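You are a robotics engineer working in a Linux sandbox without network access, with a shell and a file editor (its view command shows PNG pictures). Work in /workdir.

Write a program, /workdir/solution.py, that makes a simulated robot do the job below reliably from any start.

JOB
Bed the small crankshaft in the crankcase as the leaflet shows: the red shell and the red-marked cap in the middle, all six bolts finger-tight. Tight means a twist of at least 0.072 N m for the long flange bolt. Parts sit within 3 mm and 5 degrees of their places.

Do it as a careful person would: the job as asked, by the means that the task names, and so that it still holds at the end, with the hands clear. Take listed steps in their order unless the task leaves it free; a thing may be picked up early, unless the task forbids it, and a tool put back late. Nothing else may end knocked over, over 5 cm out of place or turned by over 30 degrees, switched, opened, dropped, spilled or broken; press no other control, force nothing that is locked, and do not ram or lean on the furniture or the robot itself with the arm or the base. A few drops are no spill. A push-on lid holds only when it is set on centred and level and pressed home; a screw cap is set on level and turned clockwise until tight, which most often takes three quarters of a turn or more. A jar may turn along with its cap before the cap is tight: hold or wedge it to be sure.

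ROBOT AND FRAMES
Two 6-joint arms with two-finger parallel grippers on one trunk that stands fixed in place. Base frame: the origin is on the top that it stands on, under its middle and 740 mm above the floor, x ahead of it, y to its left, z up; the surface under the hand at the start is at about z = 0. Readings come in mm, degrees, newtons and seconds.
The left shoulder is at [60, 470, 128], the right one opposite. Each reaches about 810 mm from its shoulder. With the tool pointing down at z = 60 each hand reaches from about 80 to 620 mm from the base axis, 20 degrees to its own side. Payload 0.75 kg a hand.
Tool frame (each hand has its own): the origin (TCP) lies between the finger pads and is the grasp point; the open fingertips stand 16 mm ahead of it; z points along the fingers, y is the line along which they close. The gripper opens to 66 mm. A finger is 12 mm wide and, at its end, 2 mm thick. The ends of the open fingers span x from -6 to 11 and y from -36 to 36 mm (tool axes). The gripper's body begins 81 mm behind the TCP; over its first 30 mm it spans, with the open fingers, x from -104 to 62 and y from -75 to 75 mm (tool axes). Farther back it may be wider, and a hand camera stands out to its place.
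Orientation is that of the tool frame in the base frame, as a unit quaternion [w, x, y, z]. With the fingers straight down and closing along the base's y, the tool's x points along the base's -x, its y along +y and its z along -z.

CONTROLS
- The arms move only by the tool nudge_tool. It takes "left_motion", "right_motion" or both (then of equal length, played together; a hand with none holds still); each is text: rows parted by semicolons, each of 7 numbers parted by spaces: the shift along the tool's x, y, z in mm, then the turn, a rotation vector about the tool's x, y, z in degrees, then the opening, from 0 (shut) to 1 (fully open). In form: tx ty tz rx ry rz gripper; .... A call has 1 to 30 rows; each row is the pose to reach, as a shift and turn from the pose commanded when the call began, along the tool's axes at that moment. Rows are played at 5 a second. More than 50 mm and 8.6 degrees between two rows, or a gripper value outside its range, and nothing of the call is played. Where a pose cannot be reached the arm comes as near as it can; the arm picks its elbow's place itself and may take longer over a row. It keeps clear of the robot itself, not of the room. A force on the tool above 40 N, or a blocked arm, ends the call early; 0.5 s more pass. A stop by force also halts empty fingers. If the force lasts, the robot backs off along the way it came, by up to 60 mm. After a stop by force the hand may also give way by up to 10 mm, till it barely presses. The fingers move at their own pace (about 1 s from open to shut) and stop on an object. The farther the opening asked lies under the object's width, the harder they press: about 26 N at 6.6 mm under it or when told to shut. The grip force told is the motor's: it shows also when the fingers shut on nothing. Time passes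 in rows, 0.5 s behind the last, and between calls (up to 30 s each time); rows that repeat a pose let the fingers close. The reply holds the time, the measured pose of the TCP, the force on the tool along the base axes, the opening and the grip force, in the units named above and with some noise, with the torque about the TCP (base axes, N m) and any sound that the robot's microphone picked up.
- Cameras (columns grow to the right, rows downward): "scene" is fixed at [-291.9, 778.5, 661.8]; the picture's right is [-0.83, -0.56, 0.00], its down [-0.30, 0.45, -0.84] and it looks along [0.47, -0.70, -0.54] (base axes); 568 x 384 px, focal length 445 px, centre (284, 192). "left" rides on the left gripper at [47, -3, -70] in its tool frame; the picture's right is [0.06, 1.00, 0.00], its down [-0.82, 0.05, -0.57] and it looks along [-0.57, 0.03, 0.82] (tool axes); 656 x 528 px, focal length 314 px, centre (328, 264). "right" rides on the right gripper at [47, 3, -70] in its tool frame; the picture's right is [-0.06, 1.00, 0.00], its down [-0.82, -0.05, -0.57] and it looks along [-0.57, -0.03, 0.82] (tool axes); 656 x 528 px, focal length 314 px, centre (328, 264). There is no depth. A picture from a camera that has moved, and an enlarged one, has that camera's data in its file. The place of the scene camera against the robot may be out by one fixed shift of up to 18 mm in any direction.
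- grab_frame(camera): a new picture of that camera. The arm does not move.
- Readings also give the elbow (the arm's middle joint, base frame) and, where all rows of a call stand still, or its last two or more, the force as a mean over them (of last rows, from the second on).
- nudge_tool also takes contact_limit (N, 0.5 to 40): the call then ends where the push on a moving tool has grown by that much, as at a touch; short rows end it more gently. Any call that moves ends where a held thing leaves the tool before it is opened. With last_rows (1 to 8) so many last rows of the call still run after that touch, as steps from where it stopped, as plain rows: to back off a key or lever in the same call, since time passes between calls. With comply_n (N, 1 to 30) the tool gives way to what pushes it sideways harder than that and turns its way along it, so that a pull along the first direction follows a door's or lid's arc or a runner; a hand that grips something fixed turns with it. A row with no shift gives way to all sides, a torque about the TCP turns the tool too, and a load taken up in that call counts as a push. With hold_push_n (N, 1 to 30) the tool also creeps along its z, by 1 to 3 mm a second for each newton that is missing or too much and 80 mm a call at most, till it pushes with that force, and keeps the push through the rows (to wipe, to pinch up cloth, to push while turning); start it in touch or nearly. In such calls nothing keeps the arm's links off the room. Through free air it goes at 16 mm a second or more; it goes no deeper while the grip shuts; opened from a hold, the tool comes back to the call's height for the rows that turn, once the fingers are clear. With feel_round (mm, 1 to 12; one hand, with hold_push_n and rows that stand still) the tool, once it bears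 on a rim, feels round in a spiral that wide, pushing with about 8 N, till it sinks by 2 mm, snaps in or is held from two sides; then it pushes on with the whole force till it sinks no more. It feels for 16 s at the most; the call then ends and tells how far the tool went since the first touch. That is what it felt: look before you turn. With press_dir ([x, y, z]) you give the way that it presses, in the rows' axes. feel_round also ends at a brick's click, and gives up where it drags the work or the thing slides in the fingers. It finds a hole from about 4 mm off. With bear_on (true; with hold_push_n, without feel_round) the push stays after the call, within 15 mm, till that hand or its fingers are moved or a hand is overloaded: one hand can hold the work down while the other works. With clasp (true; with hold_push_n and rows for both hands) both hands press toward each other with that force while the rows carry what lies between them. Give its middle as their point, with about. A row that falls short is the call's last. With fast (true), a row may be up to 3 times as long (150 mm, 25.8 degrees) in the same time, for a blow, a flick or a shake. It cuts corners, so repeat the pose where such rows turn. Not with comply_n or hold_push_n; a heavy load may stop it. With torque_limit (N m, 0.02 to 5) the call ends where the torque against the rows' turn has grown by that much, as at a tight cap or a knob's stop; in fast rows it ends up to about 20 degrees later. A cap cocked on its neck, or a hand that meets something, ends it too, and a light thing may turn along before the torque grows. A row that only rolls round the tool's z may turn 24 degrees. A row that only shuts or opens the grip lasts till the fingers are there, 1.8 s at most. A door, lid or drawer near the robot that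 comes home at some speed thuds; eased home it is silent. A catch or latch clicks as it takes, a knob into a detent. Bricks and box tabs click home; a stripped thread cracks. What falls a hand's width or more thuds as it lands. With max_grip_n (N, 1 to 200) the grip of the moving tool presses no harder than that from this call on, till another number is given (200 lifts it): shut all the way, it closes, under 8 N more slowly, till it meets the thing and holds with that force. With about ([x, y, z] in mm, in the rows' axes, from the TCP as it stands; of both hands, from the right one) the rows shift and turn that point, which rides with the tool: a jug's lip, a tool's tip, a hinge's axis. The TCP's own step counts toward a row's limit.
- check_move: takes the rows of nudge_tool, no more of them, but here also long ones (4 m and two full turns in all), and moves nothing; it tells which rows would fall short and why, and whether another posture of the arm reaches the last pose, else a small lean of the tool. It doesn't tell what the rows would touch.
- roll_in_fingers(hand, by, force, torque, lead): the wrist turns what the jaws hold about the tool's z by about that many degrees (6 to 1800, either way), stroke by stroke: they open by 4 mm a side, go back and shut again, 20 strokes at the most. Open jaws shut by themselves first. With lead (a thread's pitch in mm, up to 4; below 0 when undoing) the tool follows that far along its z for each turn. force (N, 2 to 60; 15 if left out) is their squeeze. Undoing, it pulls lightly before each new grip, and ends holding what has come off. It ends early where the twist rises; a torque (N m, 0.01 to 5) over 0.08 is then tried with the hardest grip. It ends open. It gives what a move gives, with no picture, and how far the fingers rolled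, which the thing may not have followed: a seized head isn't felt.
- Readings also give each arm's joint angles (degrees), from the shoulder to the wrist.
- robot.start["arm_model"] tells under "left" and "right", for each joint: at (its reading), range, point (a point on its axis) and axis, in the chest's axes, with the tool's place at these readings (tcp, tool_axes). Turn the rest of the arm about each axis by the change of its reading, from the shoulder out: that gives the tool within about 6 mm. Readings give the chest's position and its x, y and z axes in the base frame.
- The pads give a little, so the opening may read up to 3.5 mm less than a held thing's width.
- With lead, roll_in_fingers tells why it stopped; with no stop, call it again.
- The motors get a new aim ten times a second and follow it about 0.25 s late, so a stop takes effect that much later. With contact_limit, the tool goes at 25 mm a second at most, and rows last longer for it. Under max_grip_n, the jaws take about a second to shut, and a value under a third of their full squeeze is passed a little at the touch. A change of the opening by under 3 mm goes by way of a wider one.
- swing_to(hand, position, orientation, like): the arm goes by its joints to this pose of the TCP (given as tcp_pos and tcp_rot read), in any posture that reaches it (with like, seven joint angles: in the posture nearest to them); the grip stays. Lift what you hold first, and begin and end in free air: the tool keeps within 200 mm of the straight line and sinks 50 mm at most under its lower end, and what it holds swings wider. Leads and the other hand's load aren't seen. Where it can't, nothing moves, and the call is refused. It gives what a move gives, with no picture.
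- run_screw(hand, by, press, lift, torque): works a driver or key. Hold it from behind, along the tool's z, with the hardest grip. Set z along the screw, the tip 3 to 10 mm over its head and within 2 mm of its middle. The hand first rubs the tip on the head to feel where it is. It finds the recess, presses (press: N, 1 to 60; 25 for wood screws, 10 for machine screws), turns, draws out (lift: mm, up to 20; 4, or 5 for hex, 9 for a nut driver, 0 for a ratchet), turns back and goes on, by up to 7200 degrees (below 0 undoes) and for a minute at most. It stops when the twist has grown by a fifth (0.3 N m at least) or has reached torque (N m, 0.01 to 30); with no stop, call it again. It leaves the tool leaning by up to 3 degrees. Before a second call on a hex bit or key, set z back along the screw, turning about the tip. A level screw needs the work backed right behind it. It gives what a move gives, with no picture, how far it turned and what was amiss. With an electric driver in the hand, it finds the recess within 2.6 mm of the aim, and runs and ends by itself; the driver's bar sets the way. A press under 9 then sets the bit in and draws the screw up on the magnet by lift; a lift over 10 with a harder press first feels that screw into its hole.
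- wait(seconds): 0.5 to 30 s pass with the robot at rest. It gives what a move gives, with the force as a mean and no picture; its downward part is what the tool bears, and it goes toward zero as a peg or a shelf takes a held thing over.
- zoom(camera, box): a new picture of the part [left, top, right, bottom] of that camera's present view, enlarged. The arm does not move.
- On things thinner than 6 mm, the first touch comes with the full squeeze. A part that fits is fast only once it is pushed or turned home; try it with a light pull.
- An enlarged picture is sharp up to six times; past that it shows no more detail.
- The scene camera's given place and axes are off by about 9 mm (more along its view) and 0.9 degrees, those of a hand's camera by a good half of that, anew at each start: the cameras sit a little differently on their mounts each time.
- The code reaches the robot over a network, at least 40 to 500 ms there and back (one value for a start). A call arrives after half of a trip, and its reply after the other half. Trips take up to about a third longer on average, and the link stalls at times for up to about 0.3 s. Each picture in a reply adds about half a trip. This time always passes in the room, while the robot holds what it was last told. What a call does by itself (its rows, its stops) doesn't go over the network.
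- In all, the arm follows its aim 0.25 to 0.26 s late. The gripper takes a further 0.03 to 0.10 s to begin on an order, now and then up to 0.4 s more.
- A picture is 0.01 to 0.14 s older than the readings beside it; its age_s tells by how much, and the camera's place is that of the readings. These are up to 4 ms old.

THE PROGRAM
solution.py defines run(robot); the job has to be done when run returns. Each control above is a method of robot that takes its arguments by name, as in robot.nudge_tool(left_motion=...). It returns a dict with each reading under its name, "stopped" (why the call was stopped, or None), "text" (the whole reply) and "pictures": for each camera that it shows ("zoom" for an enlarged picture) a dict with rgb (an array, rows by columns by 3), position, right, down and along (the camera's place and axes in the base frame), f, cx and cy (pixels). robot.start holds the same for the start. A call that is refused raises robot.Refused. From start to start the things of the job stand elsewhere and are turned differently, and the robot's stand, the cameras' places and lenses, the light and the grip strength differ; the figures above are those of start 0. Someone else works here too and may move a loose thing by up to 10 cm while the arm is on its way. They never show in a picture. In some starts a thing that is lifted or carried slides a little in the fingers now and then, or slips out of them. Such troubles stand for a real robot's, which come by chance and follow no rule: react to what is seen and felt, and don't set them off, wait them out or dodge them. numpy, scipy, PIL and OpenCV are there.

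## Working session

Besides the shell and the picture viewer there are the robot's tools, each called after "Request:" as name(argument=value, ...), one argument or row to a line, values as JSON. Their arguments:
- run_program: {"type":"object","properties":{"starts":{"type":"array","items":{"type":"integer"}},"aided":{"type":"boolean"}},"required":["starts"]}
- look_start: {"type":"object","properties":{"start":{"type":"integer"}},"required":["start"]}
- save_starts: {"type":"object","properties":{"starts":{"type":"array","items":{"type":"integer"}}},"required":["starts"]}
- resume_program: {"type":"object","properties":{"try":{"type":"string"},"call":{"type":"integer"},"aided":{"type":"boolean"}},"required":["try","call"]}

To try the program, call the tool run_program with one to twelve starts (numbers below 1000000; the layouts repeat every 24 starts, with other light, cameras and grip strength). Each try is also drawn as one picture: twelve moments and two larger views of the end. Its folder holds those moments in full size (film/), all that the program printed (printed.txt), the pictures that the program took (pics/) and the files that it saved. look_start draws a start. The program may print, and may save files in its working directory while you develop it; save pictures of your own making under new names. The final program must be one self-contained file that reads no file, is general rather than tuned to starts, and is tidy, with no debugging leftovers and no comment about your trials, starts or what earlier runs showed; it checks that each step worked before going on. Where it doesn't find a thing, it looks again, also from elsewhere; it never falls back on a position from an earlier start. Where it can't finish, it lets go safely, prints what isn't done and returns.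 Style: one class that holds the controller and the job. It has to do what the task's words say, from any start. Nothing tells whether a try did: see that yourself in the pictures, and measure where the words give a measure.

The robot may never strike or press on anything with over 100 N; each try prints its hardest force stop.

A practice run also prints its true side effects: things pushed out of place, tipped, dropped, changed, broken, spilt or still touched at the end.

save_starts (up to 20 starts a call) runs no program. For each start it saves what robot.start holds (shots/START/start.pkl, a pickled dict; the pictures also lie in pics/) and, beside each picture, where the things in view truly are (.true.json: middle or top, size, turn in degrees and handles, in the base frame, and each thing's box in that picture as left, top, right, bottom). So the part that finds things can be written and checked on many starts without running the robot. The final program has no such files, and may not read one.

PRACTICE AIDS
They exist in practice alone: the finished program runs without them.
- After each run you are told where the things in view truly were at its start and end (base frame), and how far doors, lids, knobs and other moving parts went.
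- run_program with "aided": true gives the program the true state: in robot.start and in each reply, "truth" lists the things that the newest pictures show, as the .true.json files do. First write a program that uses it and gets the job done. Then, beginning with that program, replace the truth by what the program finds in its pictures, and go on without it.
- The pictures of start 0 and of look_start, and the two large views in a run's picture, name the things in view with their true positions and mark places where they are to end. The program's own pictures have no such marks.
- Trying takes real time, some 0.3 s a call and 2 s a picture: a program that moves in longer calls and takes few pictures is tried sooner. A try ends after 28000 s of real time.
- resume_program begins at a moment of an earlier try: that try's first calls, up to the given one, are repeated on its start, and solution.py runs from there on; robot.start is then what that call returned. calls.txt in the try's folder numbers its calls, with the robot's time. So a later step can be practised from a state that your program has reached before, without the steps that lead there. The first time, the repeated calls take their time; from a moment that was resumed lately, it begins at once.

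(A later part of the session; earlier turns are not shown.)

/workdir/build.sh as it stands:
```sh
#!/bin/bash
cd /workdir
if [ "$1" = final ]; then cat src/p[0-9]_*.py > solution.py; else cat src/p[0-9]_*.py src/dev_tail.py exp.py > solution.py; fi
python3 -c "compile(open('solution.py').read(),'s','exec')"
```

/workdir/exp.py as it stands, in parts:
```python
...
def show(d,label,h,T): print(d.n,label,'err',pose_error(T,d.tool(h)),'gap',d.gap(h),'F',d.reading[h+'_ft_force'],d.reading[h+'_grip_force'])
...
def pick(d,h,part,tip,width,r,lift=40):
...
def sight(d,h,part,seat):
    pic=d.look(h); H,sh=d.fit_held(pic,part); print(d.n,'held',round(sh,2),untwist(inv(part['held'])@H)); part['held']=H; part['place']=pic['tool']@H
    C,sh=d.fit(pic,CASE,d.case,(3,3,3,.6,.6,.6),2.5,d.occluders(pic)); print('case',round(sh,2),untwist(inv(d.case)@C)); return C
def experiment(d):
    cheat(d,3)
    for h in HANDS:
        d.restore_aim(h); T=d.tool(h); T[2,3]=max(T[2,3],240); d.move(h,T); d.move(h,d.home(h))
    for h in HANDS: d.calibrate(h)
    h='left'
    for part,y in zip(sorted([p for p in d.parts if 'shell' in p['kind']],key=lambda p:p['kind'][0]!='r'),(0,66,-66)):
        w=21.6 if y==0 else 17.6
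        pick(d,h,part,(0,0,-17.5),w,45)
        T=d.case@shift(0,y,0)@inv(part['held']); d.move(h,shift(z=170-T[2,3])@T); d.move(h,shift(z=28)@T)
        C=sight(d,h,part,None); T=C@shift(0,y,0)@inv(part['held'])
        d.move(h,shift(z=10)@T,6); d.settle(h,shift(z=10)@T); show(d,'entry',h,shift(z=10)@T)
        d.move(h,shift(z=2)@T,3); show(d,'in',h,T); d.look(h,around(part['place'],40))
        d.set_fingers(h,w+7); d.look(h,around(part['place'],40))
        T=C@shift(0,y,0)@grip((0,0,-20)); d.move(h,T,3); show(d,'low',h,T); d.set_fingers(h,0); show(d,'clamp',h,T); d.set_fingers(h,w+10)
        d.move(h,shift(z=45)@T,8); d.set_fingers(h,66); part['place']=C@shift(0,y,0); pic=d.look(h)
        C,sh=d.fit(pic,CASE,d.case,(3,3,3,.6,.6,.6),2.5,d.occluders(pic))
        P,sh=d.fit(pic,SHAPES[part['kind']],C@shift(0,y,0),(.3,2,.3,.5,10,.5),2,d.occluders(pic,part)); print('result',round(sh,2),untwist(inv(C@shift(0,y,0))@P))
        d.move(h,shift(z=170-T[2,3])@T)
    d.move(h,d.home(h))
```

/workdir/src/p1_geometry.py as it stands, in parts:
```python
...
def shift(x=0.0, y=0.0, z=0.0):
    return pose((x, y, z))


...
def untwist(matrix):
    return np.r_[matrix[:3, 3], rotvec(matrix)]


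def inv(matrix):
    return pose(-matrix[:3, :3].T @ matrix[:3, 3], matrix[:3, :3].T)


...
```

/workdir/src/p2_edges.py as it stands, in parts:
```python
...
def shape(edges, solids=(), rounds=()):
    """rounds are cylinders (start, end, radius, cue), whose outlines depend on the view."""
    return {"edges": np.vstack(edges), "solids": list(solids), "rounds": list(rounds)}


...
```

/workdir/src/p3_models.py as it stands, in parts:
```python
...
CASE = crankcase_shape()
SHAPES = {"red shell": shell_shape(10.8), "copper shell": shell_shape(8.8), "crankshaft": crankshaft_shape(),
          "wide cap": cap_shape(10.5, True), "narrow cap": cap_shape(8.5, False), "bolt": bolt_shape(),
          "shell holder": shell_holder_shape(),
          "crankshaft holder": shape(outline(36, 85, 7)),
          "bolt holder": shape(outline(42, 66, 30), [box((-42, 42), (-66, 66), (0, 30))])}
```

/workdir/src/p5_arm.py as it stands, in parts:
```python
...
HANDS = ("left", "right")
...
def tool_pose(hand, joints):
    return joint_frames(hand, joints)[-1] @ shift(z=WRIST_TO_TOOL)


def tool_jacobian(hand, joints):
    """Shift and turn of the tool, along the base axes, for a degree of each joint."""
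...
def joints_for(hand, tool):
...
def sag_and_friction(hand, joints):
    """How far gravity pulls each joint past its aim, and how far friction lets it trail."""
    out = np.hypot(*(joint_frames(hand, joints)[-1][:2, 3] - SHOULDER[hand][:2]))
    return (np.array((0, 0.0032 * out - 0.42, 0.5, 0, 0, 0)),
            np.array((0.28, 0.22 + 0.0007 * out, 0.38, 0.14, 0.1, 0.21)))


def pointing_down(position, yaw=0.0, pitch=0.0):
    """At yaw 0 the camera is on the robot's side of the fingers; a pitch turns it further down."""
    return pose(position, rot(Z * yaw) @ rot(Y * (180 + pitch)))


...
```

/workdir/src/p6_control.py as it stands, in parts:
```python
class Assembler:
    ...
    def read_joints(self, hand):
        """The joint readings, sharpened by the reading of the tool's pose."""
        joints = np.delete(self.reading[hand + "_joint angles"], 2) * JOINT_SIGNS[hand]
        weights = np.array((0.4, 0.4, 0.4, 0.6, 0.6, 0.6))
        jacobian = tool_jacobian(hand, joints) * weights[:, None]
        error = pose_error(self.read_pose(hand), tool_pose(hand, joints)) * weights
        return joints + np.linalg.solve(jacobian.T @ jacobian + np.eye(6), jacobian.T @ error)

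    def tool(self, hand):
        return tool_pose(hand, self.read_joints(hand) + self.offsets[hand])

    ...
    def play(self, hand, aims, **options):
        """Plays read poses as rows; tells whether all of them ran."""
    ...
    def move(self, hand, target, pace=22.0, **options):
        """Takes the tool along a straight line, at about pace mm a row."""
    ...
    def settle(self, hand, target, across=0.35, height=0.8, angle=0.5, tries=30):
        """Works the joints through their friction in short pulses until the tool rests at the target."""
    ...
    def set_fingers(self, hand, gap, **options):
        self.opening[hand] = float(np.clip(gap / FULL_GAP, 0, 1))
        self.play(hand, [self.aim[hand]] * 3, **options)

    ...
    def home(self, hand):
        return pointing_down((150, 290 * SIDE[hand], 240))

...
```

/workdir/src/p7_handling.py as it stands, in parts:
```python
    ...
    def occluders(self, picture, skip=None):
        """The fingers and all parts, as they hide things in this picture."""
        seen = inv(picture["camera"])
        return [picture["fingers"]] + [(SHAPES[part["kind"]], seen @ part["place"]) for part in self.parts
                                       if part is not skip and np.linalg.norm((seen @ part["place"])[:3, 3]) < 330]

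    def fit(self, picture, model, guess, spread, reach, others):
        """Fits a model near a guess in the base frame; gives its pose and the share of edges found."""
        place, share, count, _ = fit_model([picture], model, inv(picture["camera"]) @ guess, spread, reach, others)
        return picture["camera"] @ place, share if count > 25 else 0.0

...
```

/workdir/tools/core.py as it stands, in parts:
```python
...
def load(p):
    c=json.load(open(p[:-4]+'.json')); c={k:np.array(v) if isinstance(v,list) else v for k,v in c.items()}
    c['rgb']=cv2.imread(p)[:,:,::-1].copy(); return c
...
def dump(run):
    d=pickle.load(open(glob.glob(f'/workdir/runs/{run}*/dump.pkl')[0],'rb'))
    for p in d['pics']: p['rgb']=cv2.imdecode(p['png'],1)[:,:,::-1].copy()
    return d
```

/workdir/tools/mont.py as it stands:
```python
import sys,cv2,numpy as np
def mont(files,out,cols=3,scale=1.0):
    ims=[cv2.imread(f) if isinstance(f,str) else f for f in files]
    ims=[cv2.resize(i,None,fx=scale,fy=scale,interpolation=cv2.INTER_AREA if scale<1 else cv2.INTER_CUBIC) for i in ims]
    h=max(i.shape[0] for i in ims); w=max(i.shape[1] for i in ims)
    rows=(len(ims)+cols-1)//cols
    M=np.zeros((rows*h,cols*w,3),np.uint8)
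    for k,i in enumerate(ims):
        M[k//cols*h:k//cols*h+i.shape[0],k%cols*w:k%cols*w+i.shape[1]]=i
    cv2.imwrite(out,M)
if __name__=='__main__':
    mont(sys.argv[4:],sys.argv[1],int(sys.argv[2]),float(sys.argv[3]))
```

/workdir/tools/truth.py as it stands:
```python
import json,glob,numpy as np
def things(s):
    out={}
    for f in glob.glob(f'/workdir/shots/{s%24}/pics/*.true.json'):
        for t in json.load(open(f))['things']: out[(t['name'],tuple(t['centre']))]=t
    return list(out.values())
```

View /workdir/view/a.png

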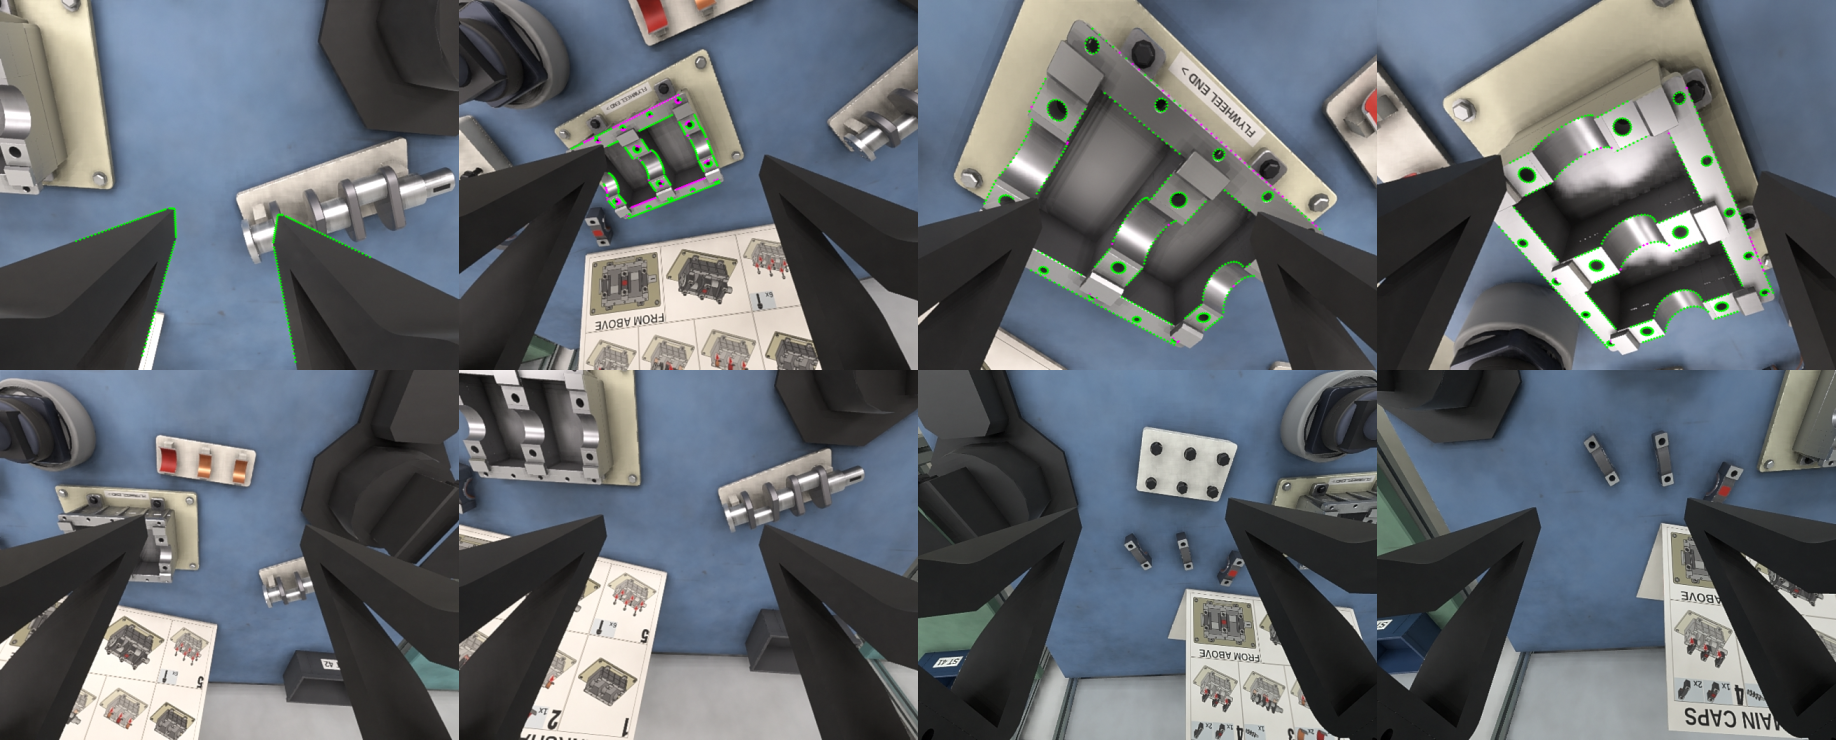

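```bash
cd /workdir && sed -i "2s|.*|exec(compile(''.join(open(_f).read() for _f in sorted(glob.glob('/workdir/src/p[1-9]_*.py'))),'src','exec'))|" tools/core.py && rm view/a.png && python3 - <<'EOF'
import sys; sys.path.insert(0,'/workdir/tools')
from core import *
d=dump('014'); P=d['pics']; st=d['state']; print([(i,p['n']) for i,p in enumerate(P) if p['n']>60])
ims=[p['rgb'][:,:,::-1] for p in P if p['n']>66]
mont(ims[:5]+ims[-5:],'view/a.png',5,.55)
EOF
```

```text
[(16, 61), (17, 65), (18, 70), (19, 86), (20, 94), (21, 97), (22, 104), (23, 109), (24, 121), (25, 127), (26, 130), (27, 137), (28, 142), (29, 154), (30, 161), (31, 164), (32, 171)]
```

View /workdir/view/a.png

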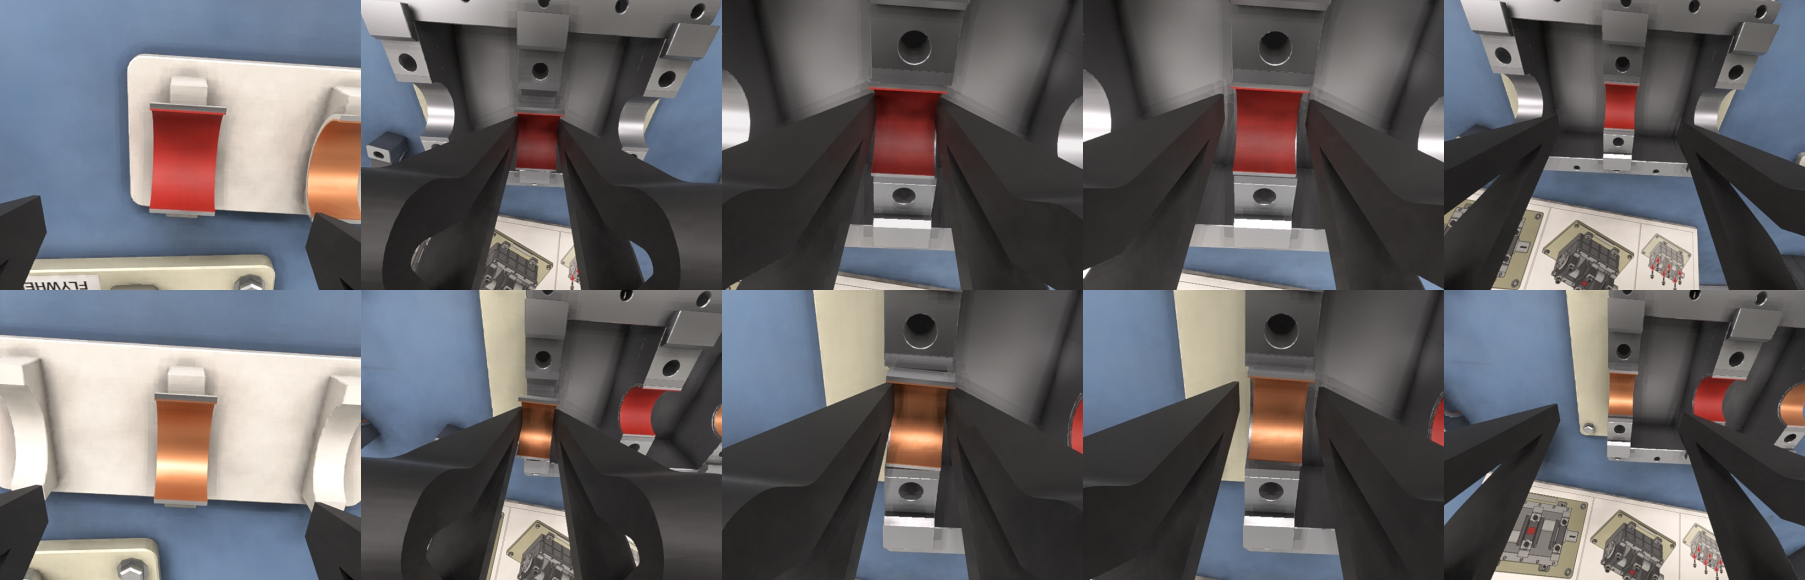

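```bash
cd /workdir && tail -3 runs/014_start3/calls.txt | cut -c1-150 && cat > src/dev_tail.py <<'EOF'


import pickle, sys, time, traceback, copy, glob
RESUME=None
class Dev(Assembler):
    def __init__(self, robot):
        self.n=0; self.pics=[]; self.log=[]; self.marks={}
        if RESUME:
            D=pickle.load(open(glob.glob(f'/workdir/runs/{RESUME[0]}*/dump.pkl')[0],'rb'))
            self.__dict__.update(D.get('marks',{}).get(RESUME[1]) or D['state']); self.robot=robot; self.reading=robot.start
            assert self.n==RESUME[1]
            if 'plain_view' not in self.__dict__: self.plain_view={h:next({'f':p['f'],'cx':p['cx'],'cy':p['cy'],'rgb':np.zeros((528,656,0))} for p in D['pics'] if p['hand']==h and p['f']<330) for h in HANDS}
        else: super().__init__(robot)
    def call(self, control, **a):
        r=super().call(control,**a); self.n+=1
        self.log.append((self.n,control,a,{k:v for k,v in r.items() if k!='pictures'}))
        if 'left_tcp_pos' in r:
            extra=' '.join(l for l in r['text'].split('\n') if not l.startswith(('t: ','left_','right_','chest')))
            if r.get('stopped') or extra: print(self.n,control,'>>',r.get('stopped'),'|',extra[:420])
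        return r
    def look(self, hand, points=None):
        p=super().look(hand,points); p['n']=self.n; self.pics.append(p); return p
    def state(self):
        s={k:v for k,v in self.__dict__.items() if k not in('robot','pics','log','plain_view','reading','marks')}
        s['plain_view']={h:{'f':p['f'],'cx':p['cx'],'cy':p['cy'],'rgb':np.zeros((*p['rgb'].shape[:2],0))} for h,p in self.plain_view.items()}
        return copy.deepcopy(s)
    def mark(self,label=''): self.marks[self.n]=self.state(); print('MARK',self.n,label)
    def dump(self):
        pics=[{**{k:v for k,v in p.items() if k not in('rgb','tone','maps')},'png':cv2.imencode('.png',p['rgb'][:,:,::-1])[1]} for p in self.pics]
        pickle.dump(dict(pics=pics,log=self.log,state=self.state(),marks=self.marks),open('dump.pkl','wb'))
np.set_printoptions(suppress=True,linewidth=200,precision=2)
def run(robot):
    d=Dev(robot)
    try: experiment(d)
    except Exception: traceback.print_exc(file=sys.stdout)
    d.dump()
EOF
python3 - <<'EOF'
s=open('/workdir/exp.py').read()
s=s[:s.index('def experiment')]
open('/workdir/exp0.py','w').write(s)
open('/workdir/exp.py','w').write(s+'''RESUME=('014',173)
def result(d,h,part,seat,spread):
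    pic=d.look(h); C,sh=d.fit(pic,CASE,d.case,(3,3,3,.6,.6,.6),2.5,d.occluders(pic))
    P,s2=d.fit(pic,SHAPES[part['kind']],C@seat,spread,2,d.occluders(pic,part)); print(d.n,'result',round(sh,2),round(s2,2),untwist(inv(C@seat)@P)); part['place']=d.case@inv(C)@P
def experiment(d):
    h='left'; part=[p for p in d.parts if p['kind']=='crankshaft'][0]
    pick(d,h,part,(0,0,10),41,115,30)
    T=d.case@inv(part['held']); d.move(h,shift(z=170-T[2,3])@T); d.move(h,shift(z=38)@T)
    C=sight(d,h,part,None); T=C@inv(part['held']); d.mark('hover')
    d.move(h,shift(z=28)@T,4); d.settle(h,shift(z=28)@T,(.6,.25),.8,.4); show(d,'entry',h,shift(z=28)@T)
    for z in(23,17,10,4,-1):
        d.move(h,shift(z=z)@T,2); show(d,'z%d'%z,h,shift(z=z)@T)
    d.look(h); d.set_fingers(h,53); d.move(h,shift(z=45)@T,8); d.set_fingers(h,66); part['place']=C
    result(d,h,part,np.eye(4),(1,1,2,1,8,1))
    d.move(h,shift(z=170-T[2,3])@T); d.move(h,d.home(h)); d.mark('crank')
''')
EOF
./build.sh
```

```text
171 346.2 s grab_frame
172 348.8 s nudge_tool
173 353.0 s nudge_tool
```

Request:
resume_program(
  try="014_start3",
  call=173,
)

```text
start 3: the program ran to its end; ended at 465 s after 61 calls; force stops 0; side effects: none; picture: runs/015_start3/film.png
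truly, at the start (base frame, mm): small crankshaft middle [231.0, 415.0, 42.0], turned -65.0 degrees; copper bearing shell middle [39.0, 258.0, 21.0], turned -95.0 degrees; narrow main cap middle [207.0, -182.0, 14.0], turned -77.0 degrees; red bearing shell middle [29.0, 155.0, 21.0], turned -95.0 degrees; wide main cap middle [257.0, -88.0, 14.0], turned -109.0 degrees; copper bearing shell middle [34.0, 206.0, 21.0], turned -95.0 degrees; narrow main cap middle [202.0, -272.0, 14.0], turned -62.0 degrees; long flange bolt middle [61.0, -240.0, 29.0], turned -102.0 degrees; leaflet middle [460.0, 7.0, 133.0], turned -103.0 degrees; crankshaft holder middle [235.0, 406.0, 19.0], turned -65.0 degrees; long bolt holder middle [48.0, -190.0, 15.0], turned -102.0 degrees; shell holder middle [34.0, 206.0, 12.0], turned -95.0 degrees
truly, at the end (base frame, mm): small crankshaft middle [160.0, 90.0, 72.0], turned -90.0 degrees; copper bearing shell middle [164.0, 146.0, 64.0], turned -90.0 degrees; narrow main cap middle [207.0, -182.0, 14.0], turned -77.0 degrees; red bearing shell middle [164.0, 80.0, 64.0], turned -90.0 degrees; wide main cap middle [257.0, -88.0, 14.0], turned -109.0 degrees; copper bearing shell middle [164.0, 14.0, 65.0], turned -90.0 degrees; narrow main cap middle [202.0, -272.0, 14.0], turned -62.0 degrees; long flange bolt middle [61.0, -240.0, 29.0], turned -102.0 degrees; long bolt holder middle [48.0, -190.0, 15.0], turned -102.0 degrees; crankshaft holder middle [232.0, 406.0, 19.0], turned -66.0 degrees; shell holder middle [34.0, 205.0, 12.0], turned -95.0 degrees; leaflet middle [460.0, 7.0, 133.0], turned -103.0 degrees
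low a turn about the tool's z of: [250.0, -100.0]
210 nudge_tool >> None | left joints allow a turn about the tool's z of: [250.0, -100.0]
211 nudge_tool >> None | left joints allow a turn about the tool's z of: [250.0, -100.0]
212 nudge_tool >> None | left joints allow a turn about the tool's z of: [250.0, -100.0]
213 nudge_tool >> None | left joints allow a turn about the tool's z of: [250.0, -100.0]
214 nudge_tool >> None | left joints allow a turn about the tool's z of: [250.0, -100.0]
215 nudge_tool >> None | left joints allow a turn about the tool's z of: [250.0, -100.0]
216 nudge_tool >> None | left joints allow a turn about the tool's z of: [250.0, -100.0]
217 nudge_tool >> None | left joints allow a turn about the tool's z of: [250.0, -100.0]
218 nudge_tool >> None | left joints allow a turn about the tool's z of: [250.0, -100.0]
219 nudge_tool >> None | left joints allow a turn about the tool's z of: [250.0, -100.0]
220 nudge_tool >> None | left joints allow a turn about the tool's z of: [250.0, -100.0]
220 entry err [ 0.61 -1.64  2.49 -0.55 -0.22  0.07] gap 41.2 F [-0.9, 0.6, -10.9] 22.8
221 nudge_tool >> None | left joints allow a turn about the tool's z of: [250.0, -100.0]
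221 z23 err [-2.72 -1.95  0.32 -0.36  0.13 -0.15] gap 41.2 F [2.1, -1.4, -5.4] 22.8
222 nudge_tool >> None | left joints allow a turn about the tool's z of: [250.0, -100.0]
222 z17 err [-2.25 -0.76 -1.39  0.02 -0.07 -0.47] gap 41.2 F [-0.4, -0.3, -7.8] 23.1
223 nudge_tool >> None | left joints allow a turn about the tool's z of: [250.0, -100.0]
223 z10 err [-1.72 -0.28  4.36 -0.17 -0.02 -0.29] gap 41.2 F [0.4, 1.4, -13.4] 23.0
224 nudge_tool >> None | left joints allow a turn about the tool's z of: [250.0, -100.0]
224 z4 err [-2.76 -0.79  1.89  0.11  0.28 -0.32] gap 41.2 F [-1.2, 4.3, -14.0] 22.2
225 nudge_tool >> None | left joints allow a turn about the tool's z of: [250.0, -100.0]
225 z-1 err [-4.07 -0.59 -0.53  0.06  0.31 -0.48] gap 41.2 F [0.6, 1.3, -7.9] 22.4
228 nudge_tool >> None | left joints allow a turn about the tool's z of: [250.0, -100.0]
229 nudge_tool >> None | left joints allow a turn about the tool's z of: [250.0, -100.0]
230 nudge_tool >> None | left joints allow a turn about the tool's z of: [250.0, -100.0]
232 result 0.97 0.75 [ 0.15  0.57 -0.18  0.   19.03 -0.03]
233 nudge_tool >> None | left joints allow a turn about the tool's z of: [250.0, -100.0]
234 nudge_tool >> None | left joints allow a turn about the tool's z of: [230.0, -110.0]
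MARK 234 crank
```

```bash
cd /workdir && sed -i "s/if not l.startswith(('t: ','left_','right_','chest')))/if not l.startswith(('t: ','left_','right_','chest')) and 'joints allow' not in l)/" src/dev_tail.py && grep -v "joints allow" runs/015_start3/printed.txt | cut -c1-200 | head -30
python3 - <<'EOF'
import sys; sys.path.insert(0,'/workdir/tools')
from core import *
d=dump('015'); P=d['pics']; print([p['n'] for p in P])
for n,c,a,r in d['log']:
    if c=='nudge_tool' and 186<n<226: print(n,r['left_tcp_pos'],r['left_joint angles'],r['left_ft_force'])
mont([p['rgb'][:,:,::-1] for p in P],'view/a.png',4,.7)
EOF
```

```text
177 crankshaft share 0.88 [-4.08  0.61  0.63 -0.4   0.34  0.09]
180 down err [ 0.71 -0.15  0.9  -0.11 -0.37  0.06] gap 55.1 F [0.9, -1.5, -1.3] 0.1
182 settled err [ 0.46 -0.43  0.44 -0.15 -0.21  0.19] gap 55.1 F [-2.9, 1.5, -0.7] 0.1
183 shut err [ 0.42 -0.5   0.38 -0.13 -0.21  0.26] gap 40.9 F [2.1, 0.0, 0.5] 22.7
184 lifted err [ 5.29 -1.57  5.86 -0.38 -1.45  0.14] gap 40.9 F [0.1, -2.3, -14.9] 22.7
189 held 0.86 [-0.    0.59  0.   -0.3   0.37  0.11]
case 0.98 [ 0.05 -0.01 -0.07  0.11 -0.12  0.02]
MARK 189 hover
220 entry err [ 0.61 -1.64  2.49 -0.55 -0.22  0.07] gap 41.2 F [-0.9, 0.6, -10.9] 22.8
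221 z23 err [-2.72 -1.95  0.32 -0.36  0.13 -0.15] gap 41.2 F [2.1, -1.4, -5.4] 22.8
222 z17 err [-2.25 -0.76 -1.39  0.02 -0.07 -0.47] gap 41.2 F [-0.4, -0.3, -7.8] 23.1
223 z10 err [-1.72 -0.28  4.36 -0.17 -0.02 -0.29] gap 41.2 F [0.4, 1.4, -13.4] 23.0
224 z4 err [-2.76 -0.79  1.89  0.11  0.28 -0.32] gap 41.2 F [-1.2, 4.3, -14.0] 22.2
225 z-1 err [-4.07 -0.59 -0.53  0.06  0.31 -0.48] gap 41.2 F [0.6, 1.3, -7.9] 22.4
232 result 0.97 0.75 [ 0.15  0.57 -0.18  0.   19.03 -0.03]
MARK 234 crank
[177, 189, 227, 232]
187 [158.0, 81.8, 126.0] [75.1, 11.0, 0.0, 95.6, 1.6, 74.2, 73.6] [1.2, -0.6, -11.2]
190 [160.1, 80.7, 122.7] [75.3, 10.9, 0.0, 96.3, 0.7, 72.8, 74.2] [1.0, 0.0, -2.0]
191 [158.1, 78.7, 122.5] [75.5, 11.0, 0.0, 96.3, 1.0, 72.4, 74.3] [1.0, -1.6, -5.8]
192 [157.8, 78.6, 122.4] [75.5, 11.0, 0.0, 96.3, 1.1, 72.4, 74.1] [0.1, -1.1, -6.9]
193 [157.5, 78.5, 122.0] [75.5, 11.0, 0.0, 96.3, 1.2, 72.4, 74.0] [-0.5, 1.9, -8.4]
194 [157.2, 78.5, 122.2] [75.6, 11.0, 0.0, 96.2, 1.0, 72.5, 74.0] [-0.3, 2.5, -9.6]
195 [157.2, 78.5, 122.2] [75.6, 11.0, 0.0, 96.2, 1.0, 72.5, 74.0] [-1.6, 4.2, -10.9]
196 [157.2, 78.6, 122.5] [75.6, 11.1, 0.0, 96.1, 1.0, 72.7, 74.1] [0.9, -2.3, -8.5]
197 [157.5, 78.6, 122.4] [75.5, 11.1, 0.0, 96.1, 1.1, 72.6, 74.1] [-2.1, 1.9, -9.7]
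198 [156.9, 79.0, 122.9] [75.6, 11.1, 0.0, 96.1, 1.1, 72.8, 74.0] [-0.8, 2.8, -11.4]
199 [157.3, 78.0, 123.1] [75.6, 11.1, 0.0, 96.0, 1.1, 72.6, 74.1] [-0.1, -1.3, -9.3]
200 [157.0, 78.0, 123.1] [75.6, 11.1, 0.0, 96.0, 1.2, 72.6, 74.0] [1.4, -4.9, -9.9]
201 [157.6, 78.4, 123.2] [75.6, 11.1, 0.0, 96.0, 1.0, 72.8, 74.0] [0.5, -1.7, -9.5]
202 [157.1, 79.2, 123.3] [75.6, 11.1, 0.0, 96.0, 1.0, 73.0, 74.0] [-1.1, 3.9, -10.8]
203 [157.0, 78.3, 123.4] [75.6, 11.1, 0.0, 96.0, 1.1, 72.8, 74.0] [0.0, -0.7, -8.7]
204 [157.1, 77.8, 123.3] [75.6, 11.1, 0.0, 96.0, 1.1, 72.7, 74.0] [0.2, -0.2, -10.5]
205 [157.2, 77.6, 123.5] [75.6, 11.1, 0.0, 95.9, 1.1, 72.6, 74.0] [2.3, -4.2, -9.5]
206 [158.1, 77.9, 123.4] [75.6, 11.1, 0.0, 95.9, 0.9, 72.7, 74.0] [0.8, -2.9, -9.9]
207 [157.6, 77.7, 123.3] [75.6, 11.1, 0.0, 96.0, 1.1, 72.6, 74.0] [0.4, -3.0, -9.8]
208 [157.0, 78.0, 123.3] [75.6, 11.1, 0.0, 96.0, 1.2, 72.7, 74.0] [0.9, -3.6, -8.3]
209 [157.6, 78.1, 123.2] [75.6, 11.1, 0.0, 96.0, 1.0, 72.6, 74.0] [1.5, -3.5, -9.7]
210 [157.3, 78.5, 123.1] [75.6, 11.1, 0.0, 96.0, 1.0, 72.7, 74.0] [0.8, -0.9, -10.5]
211 [157.3, 78.8, 123.0] [75.6, 11.1, 0.0, 96.1, 1.0, 72.8, 74.0] [0.4, 0.1, -11.3]
212 [157.1, 78.8, 123.0] [75.6, 11.1, 0.0, 96.0, 1.1, 72.8, 74.0] [-0.6, -0.4, -11.0]
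213 [157.1, 78.3, 123.1] [75.6, 11.0, 0.0, 96.0, 1.1, 72.7, 74.0] [-0.2, 0.7, -11.0]
214 [157.0, 78.6, 123.1] [75.6, 11.0, 0.0, 96.0, 1.1, 72.7, 74.0] [-0.7, -0.1, -10.1]
215 [157.0, 78.8, 123.1] [75.6, 11.0, 0.0, 96.0, 1.1, 72.8, 74.0] [-0.3, 2.1, -11.1]
216 [157.6, 78.3, 123.1] [75.6, 11.0, 0.0, 96.0, 1.0, 72.6, 74.0] [0.0, 0.3, -11.9]
217 [157.3, 78.4, 123.1] [75.6, 11.0, 0.0, 96.0, 1.1, 72.7, 74.0] [-0.1, -2.8, -10.4]
218 [156.9, 78.6, 123.1] [75.6, 11.0, 0.0, 96.0, 1.2, 72.8, 74.0] [-1.0, -1.5, -9.7]
219 [157.5, 78.3, 122.9] [75.6, 11.0, 0.0, 96.1, 1.0, 72.5, 74.0] [1.0, -5.0, -9.4]
220 [157.1, 78.9, 123.1] [75.5, 11.0, 0.0, 96.0, 1.1, 72.9, 74.0] [-0.9, 0.6, -10.9]
221 [160.5, 79.2, 120.3] [75.2, 11.1, 0.0, 96.5, 0.8, 72.1, 74.0] [2.1, -1.4, -5.4]
222 [160.1, 78.1, 116.1] [75.2, 11.4, 0.0, 97.0, 1.1, 71.0, 74.2] [-0.4, -0.3, -7.8]
223 [159.6, 77.6, 103.3] [75.3, 12.3, 0.0, 98.2, 1.0, 69.0, 74.2] [0.4, 1.4, -13.4]
224 [160.7, 78.2, 99.8] [75.3, 12.3, 0.0, 98.9, 0.8, 67.9, 74.3] [-1.2, 4.3, -14.0]
225 [162.0, 77.9, 97.2] [75.1, 12.6, 0.0, 99.1, 0.7, 67.6, 74.3] [0.6, 1.3, -7.9]
```

View /workdir/view/a.png

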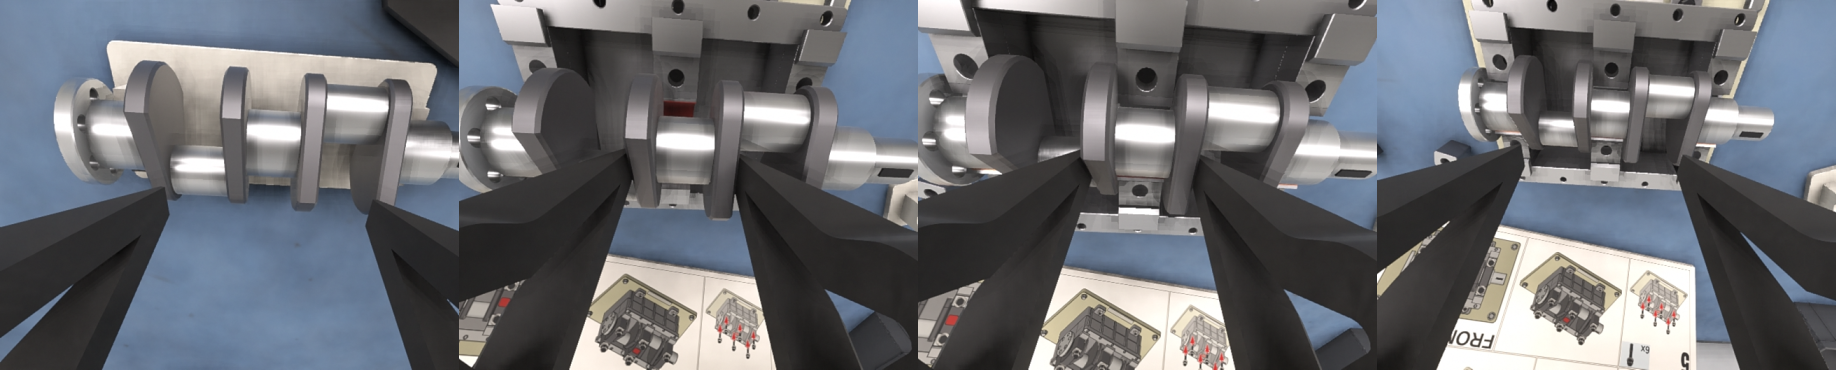

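```bash
cd /workdir && sed -n '1p;$p' runs/015_start3/calls.txt && cat exp0.py > exp.py && cat >> exp.py <<'EOF'
RESUME=('015',189)
def experiment(d):
    h='left'; T=d.tool(h); d.extra_push[h][:]=0
    for P in (shift(z=45)@T,pointing_down((200,280,170))):
        d.move(h,P); q0=joints_for(h,P)-d.offsets[h]; L={1:[],-1:[]}; F={1:[],-1:[]}
        for s in (1,-1)*4:
            v=s*np.array([.6,1.2,1.2,.6,1,1])
            d.play(h,[tool_pose(h,q0+v*a) for a in(1,2,2,2,1.5,1,.6,.3,.1,0)]); L[s].append(d.read_joints(h)-q0); F[s].append(d.reading['left_ft_force'])
        a,b=np.mean(L[1],0),np.mean(L[-1],0); print('sag',(a+b)/2,'band',(a-b)/2,'sd',np.std(L[1],0),'model',*sag_and_friction(h,q0),np.mean(F[1],0),np.mean(F[-1],0),'Jz',tool_jacobian(h,q0)[2])
EOF
./build.sh
```

```text
1 1.0 s swing_to
234 465.1 s nudge_tool
```

Request:
resume_program(
  try="015_start3",
  call=189,
)

```text
start 3: the program ran to its end; ended at 440 s after 18 calls; force stops 0; side effects: ck crank is still touched; picture: runs/016_start3/film.png
truly, at the start (base frame, mm): small crankshaft middle [231.0, 415.0, 42.0], turned -65.0 degrees; copper bearing shell middle [39.0, 258.0, 21.0], turned -95.0 degrees; narrow main cap middle [207.0, -182.0, 14.0], turned -77.0 degrees; red bearing shell middle [29.0, 155.0, 21.0], turned -95.0 degrees; wide main cap middle [257.0, -88.0, 14.0], turned -109.0 degrees; copper bearing shell middle [34.0, 206.0, 21.0], turned -95.0 degrees; narrow main cap middle [202.0, -272.0, 14.0], turned -62.0 degrees; long flange bolt middle [61.0, -240.0, 29.0], turned -102.0 degrees; leaflet middle [460.0, 7.0, 133.0], turned -103.0 degrees; crankshaft holder middle [235.0, 406.0, 19.0], turned -65.0 degrees; long bolt holder middle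 [48.0, -190.0, 15.0], turned -102.0 degrees; shell holder middle [34.0, 206.0, 12.0], turned -95.0 degrees
truly, at the end (base frame, mm): small crankshaft middle [199.0, 292.0, 137.0], turned -90.0 degrees; narrow main cap middle [207.0, -182.0, 14.0], turned -77.0 degrees; red bearing shell middle [160.0, 80.0, 63.0], turned -90.0 degrees; wide main cap middle [257.0, -88.0, 14.0], turned -109.0 degrees; copper bearing shell middle [159.0, 14.0, 64.0], turned -90.0 degrees; narrow main cap middle [202.0, -272.0, 14.0], turned -62.0 degrees; long flange bolt middle [61.0, -240.0, 29.0], turned -102.0 degrees; crankshaft holder middle [232.0, 406.0, 19.0], turned -66.0 degrees; shell holder middle [34.0, 205.0, 12.0], turned -95.0 degrees; long bolt holder middle [48.0, -190.0, 15.0], turned -102.0 degrees; leaflet middle [460.0, 7.0, 133.0], turned -103.0 degrees
sag [-0.    2.18  1.45 -0.02 -0.26  0.17] band [0.32 1.04 0.46 0.01 0.11 0.31] sd [0.07 0.1  0.05 0.05 0.11 0.11] model [0.   0.87 0.5  0.   0.   0.  ] [0.28 0.5  0.38 0.14 0.1  0.21] [  0.8   -2.57 -18.23] [-0.62 -0.35 -8.38] Jz [-0.   -6.99 -5.13 -0.1   0.05  0.  ]
sag [ 0.01  1.16  1.45 -0.01 -0.15 -0.03] band [0.2  0.63 0.47 0.09 0.08 0.19] sd [0.04 0.1  0.07 0.04 0.09 0.16] model [0.   0.33 0.5  0.   0.   0.  ] [0.28 0.38 0.38 0.14 0.1  0.21] [  1.25  -0.45 -17.5 ] [-1.15 -0.25 -7.9 ] Jz [-0.   -4.18 -5.21 -0.09 -0.07 -0.  ]
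```

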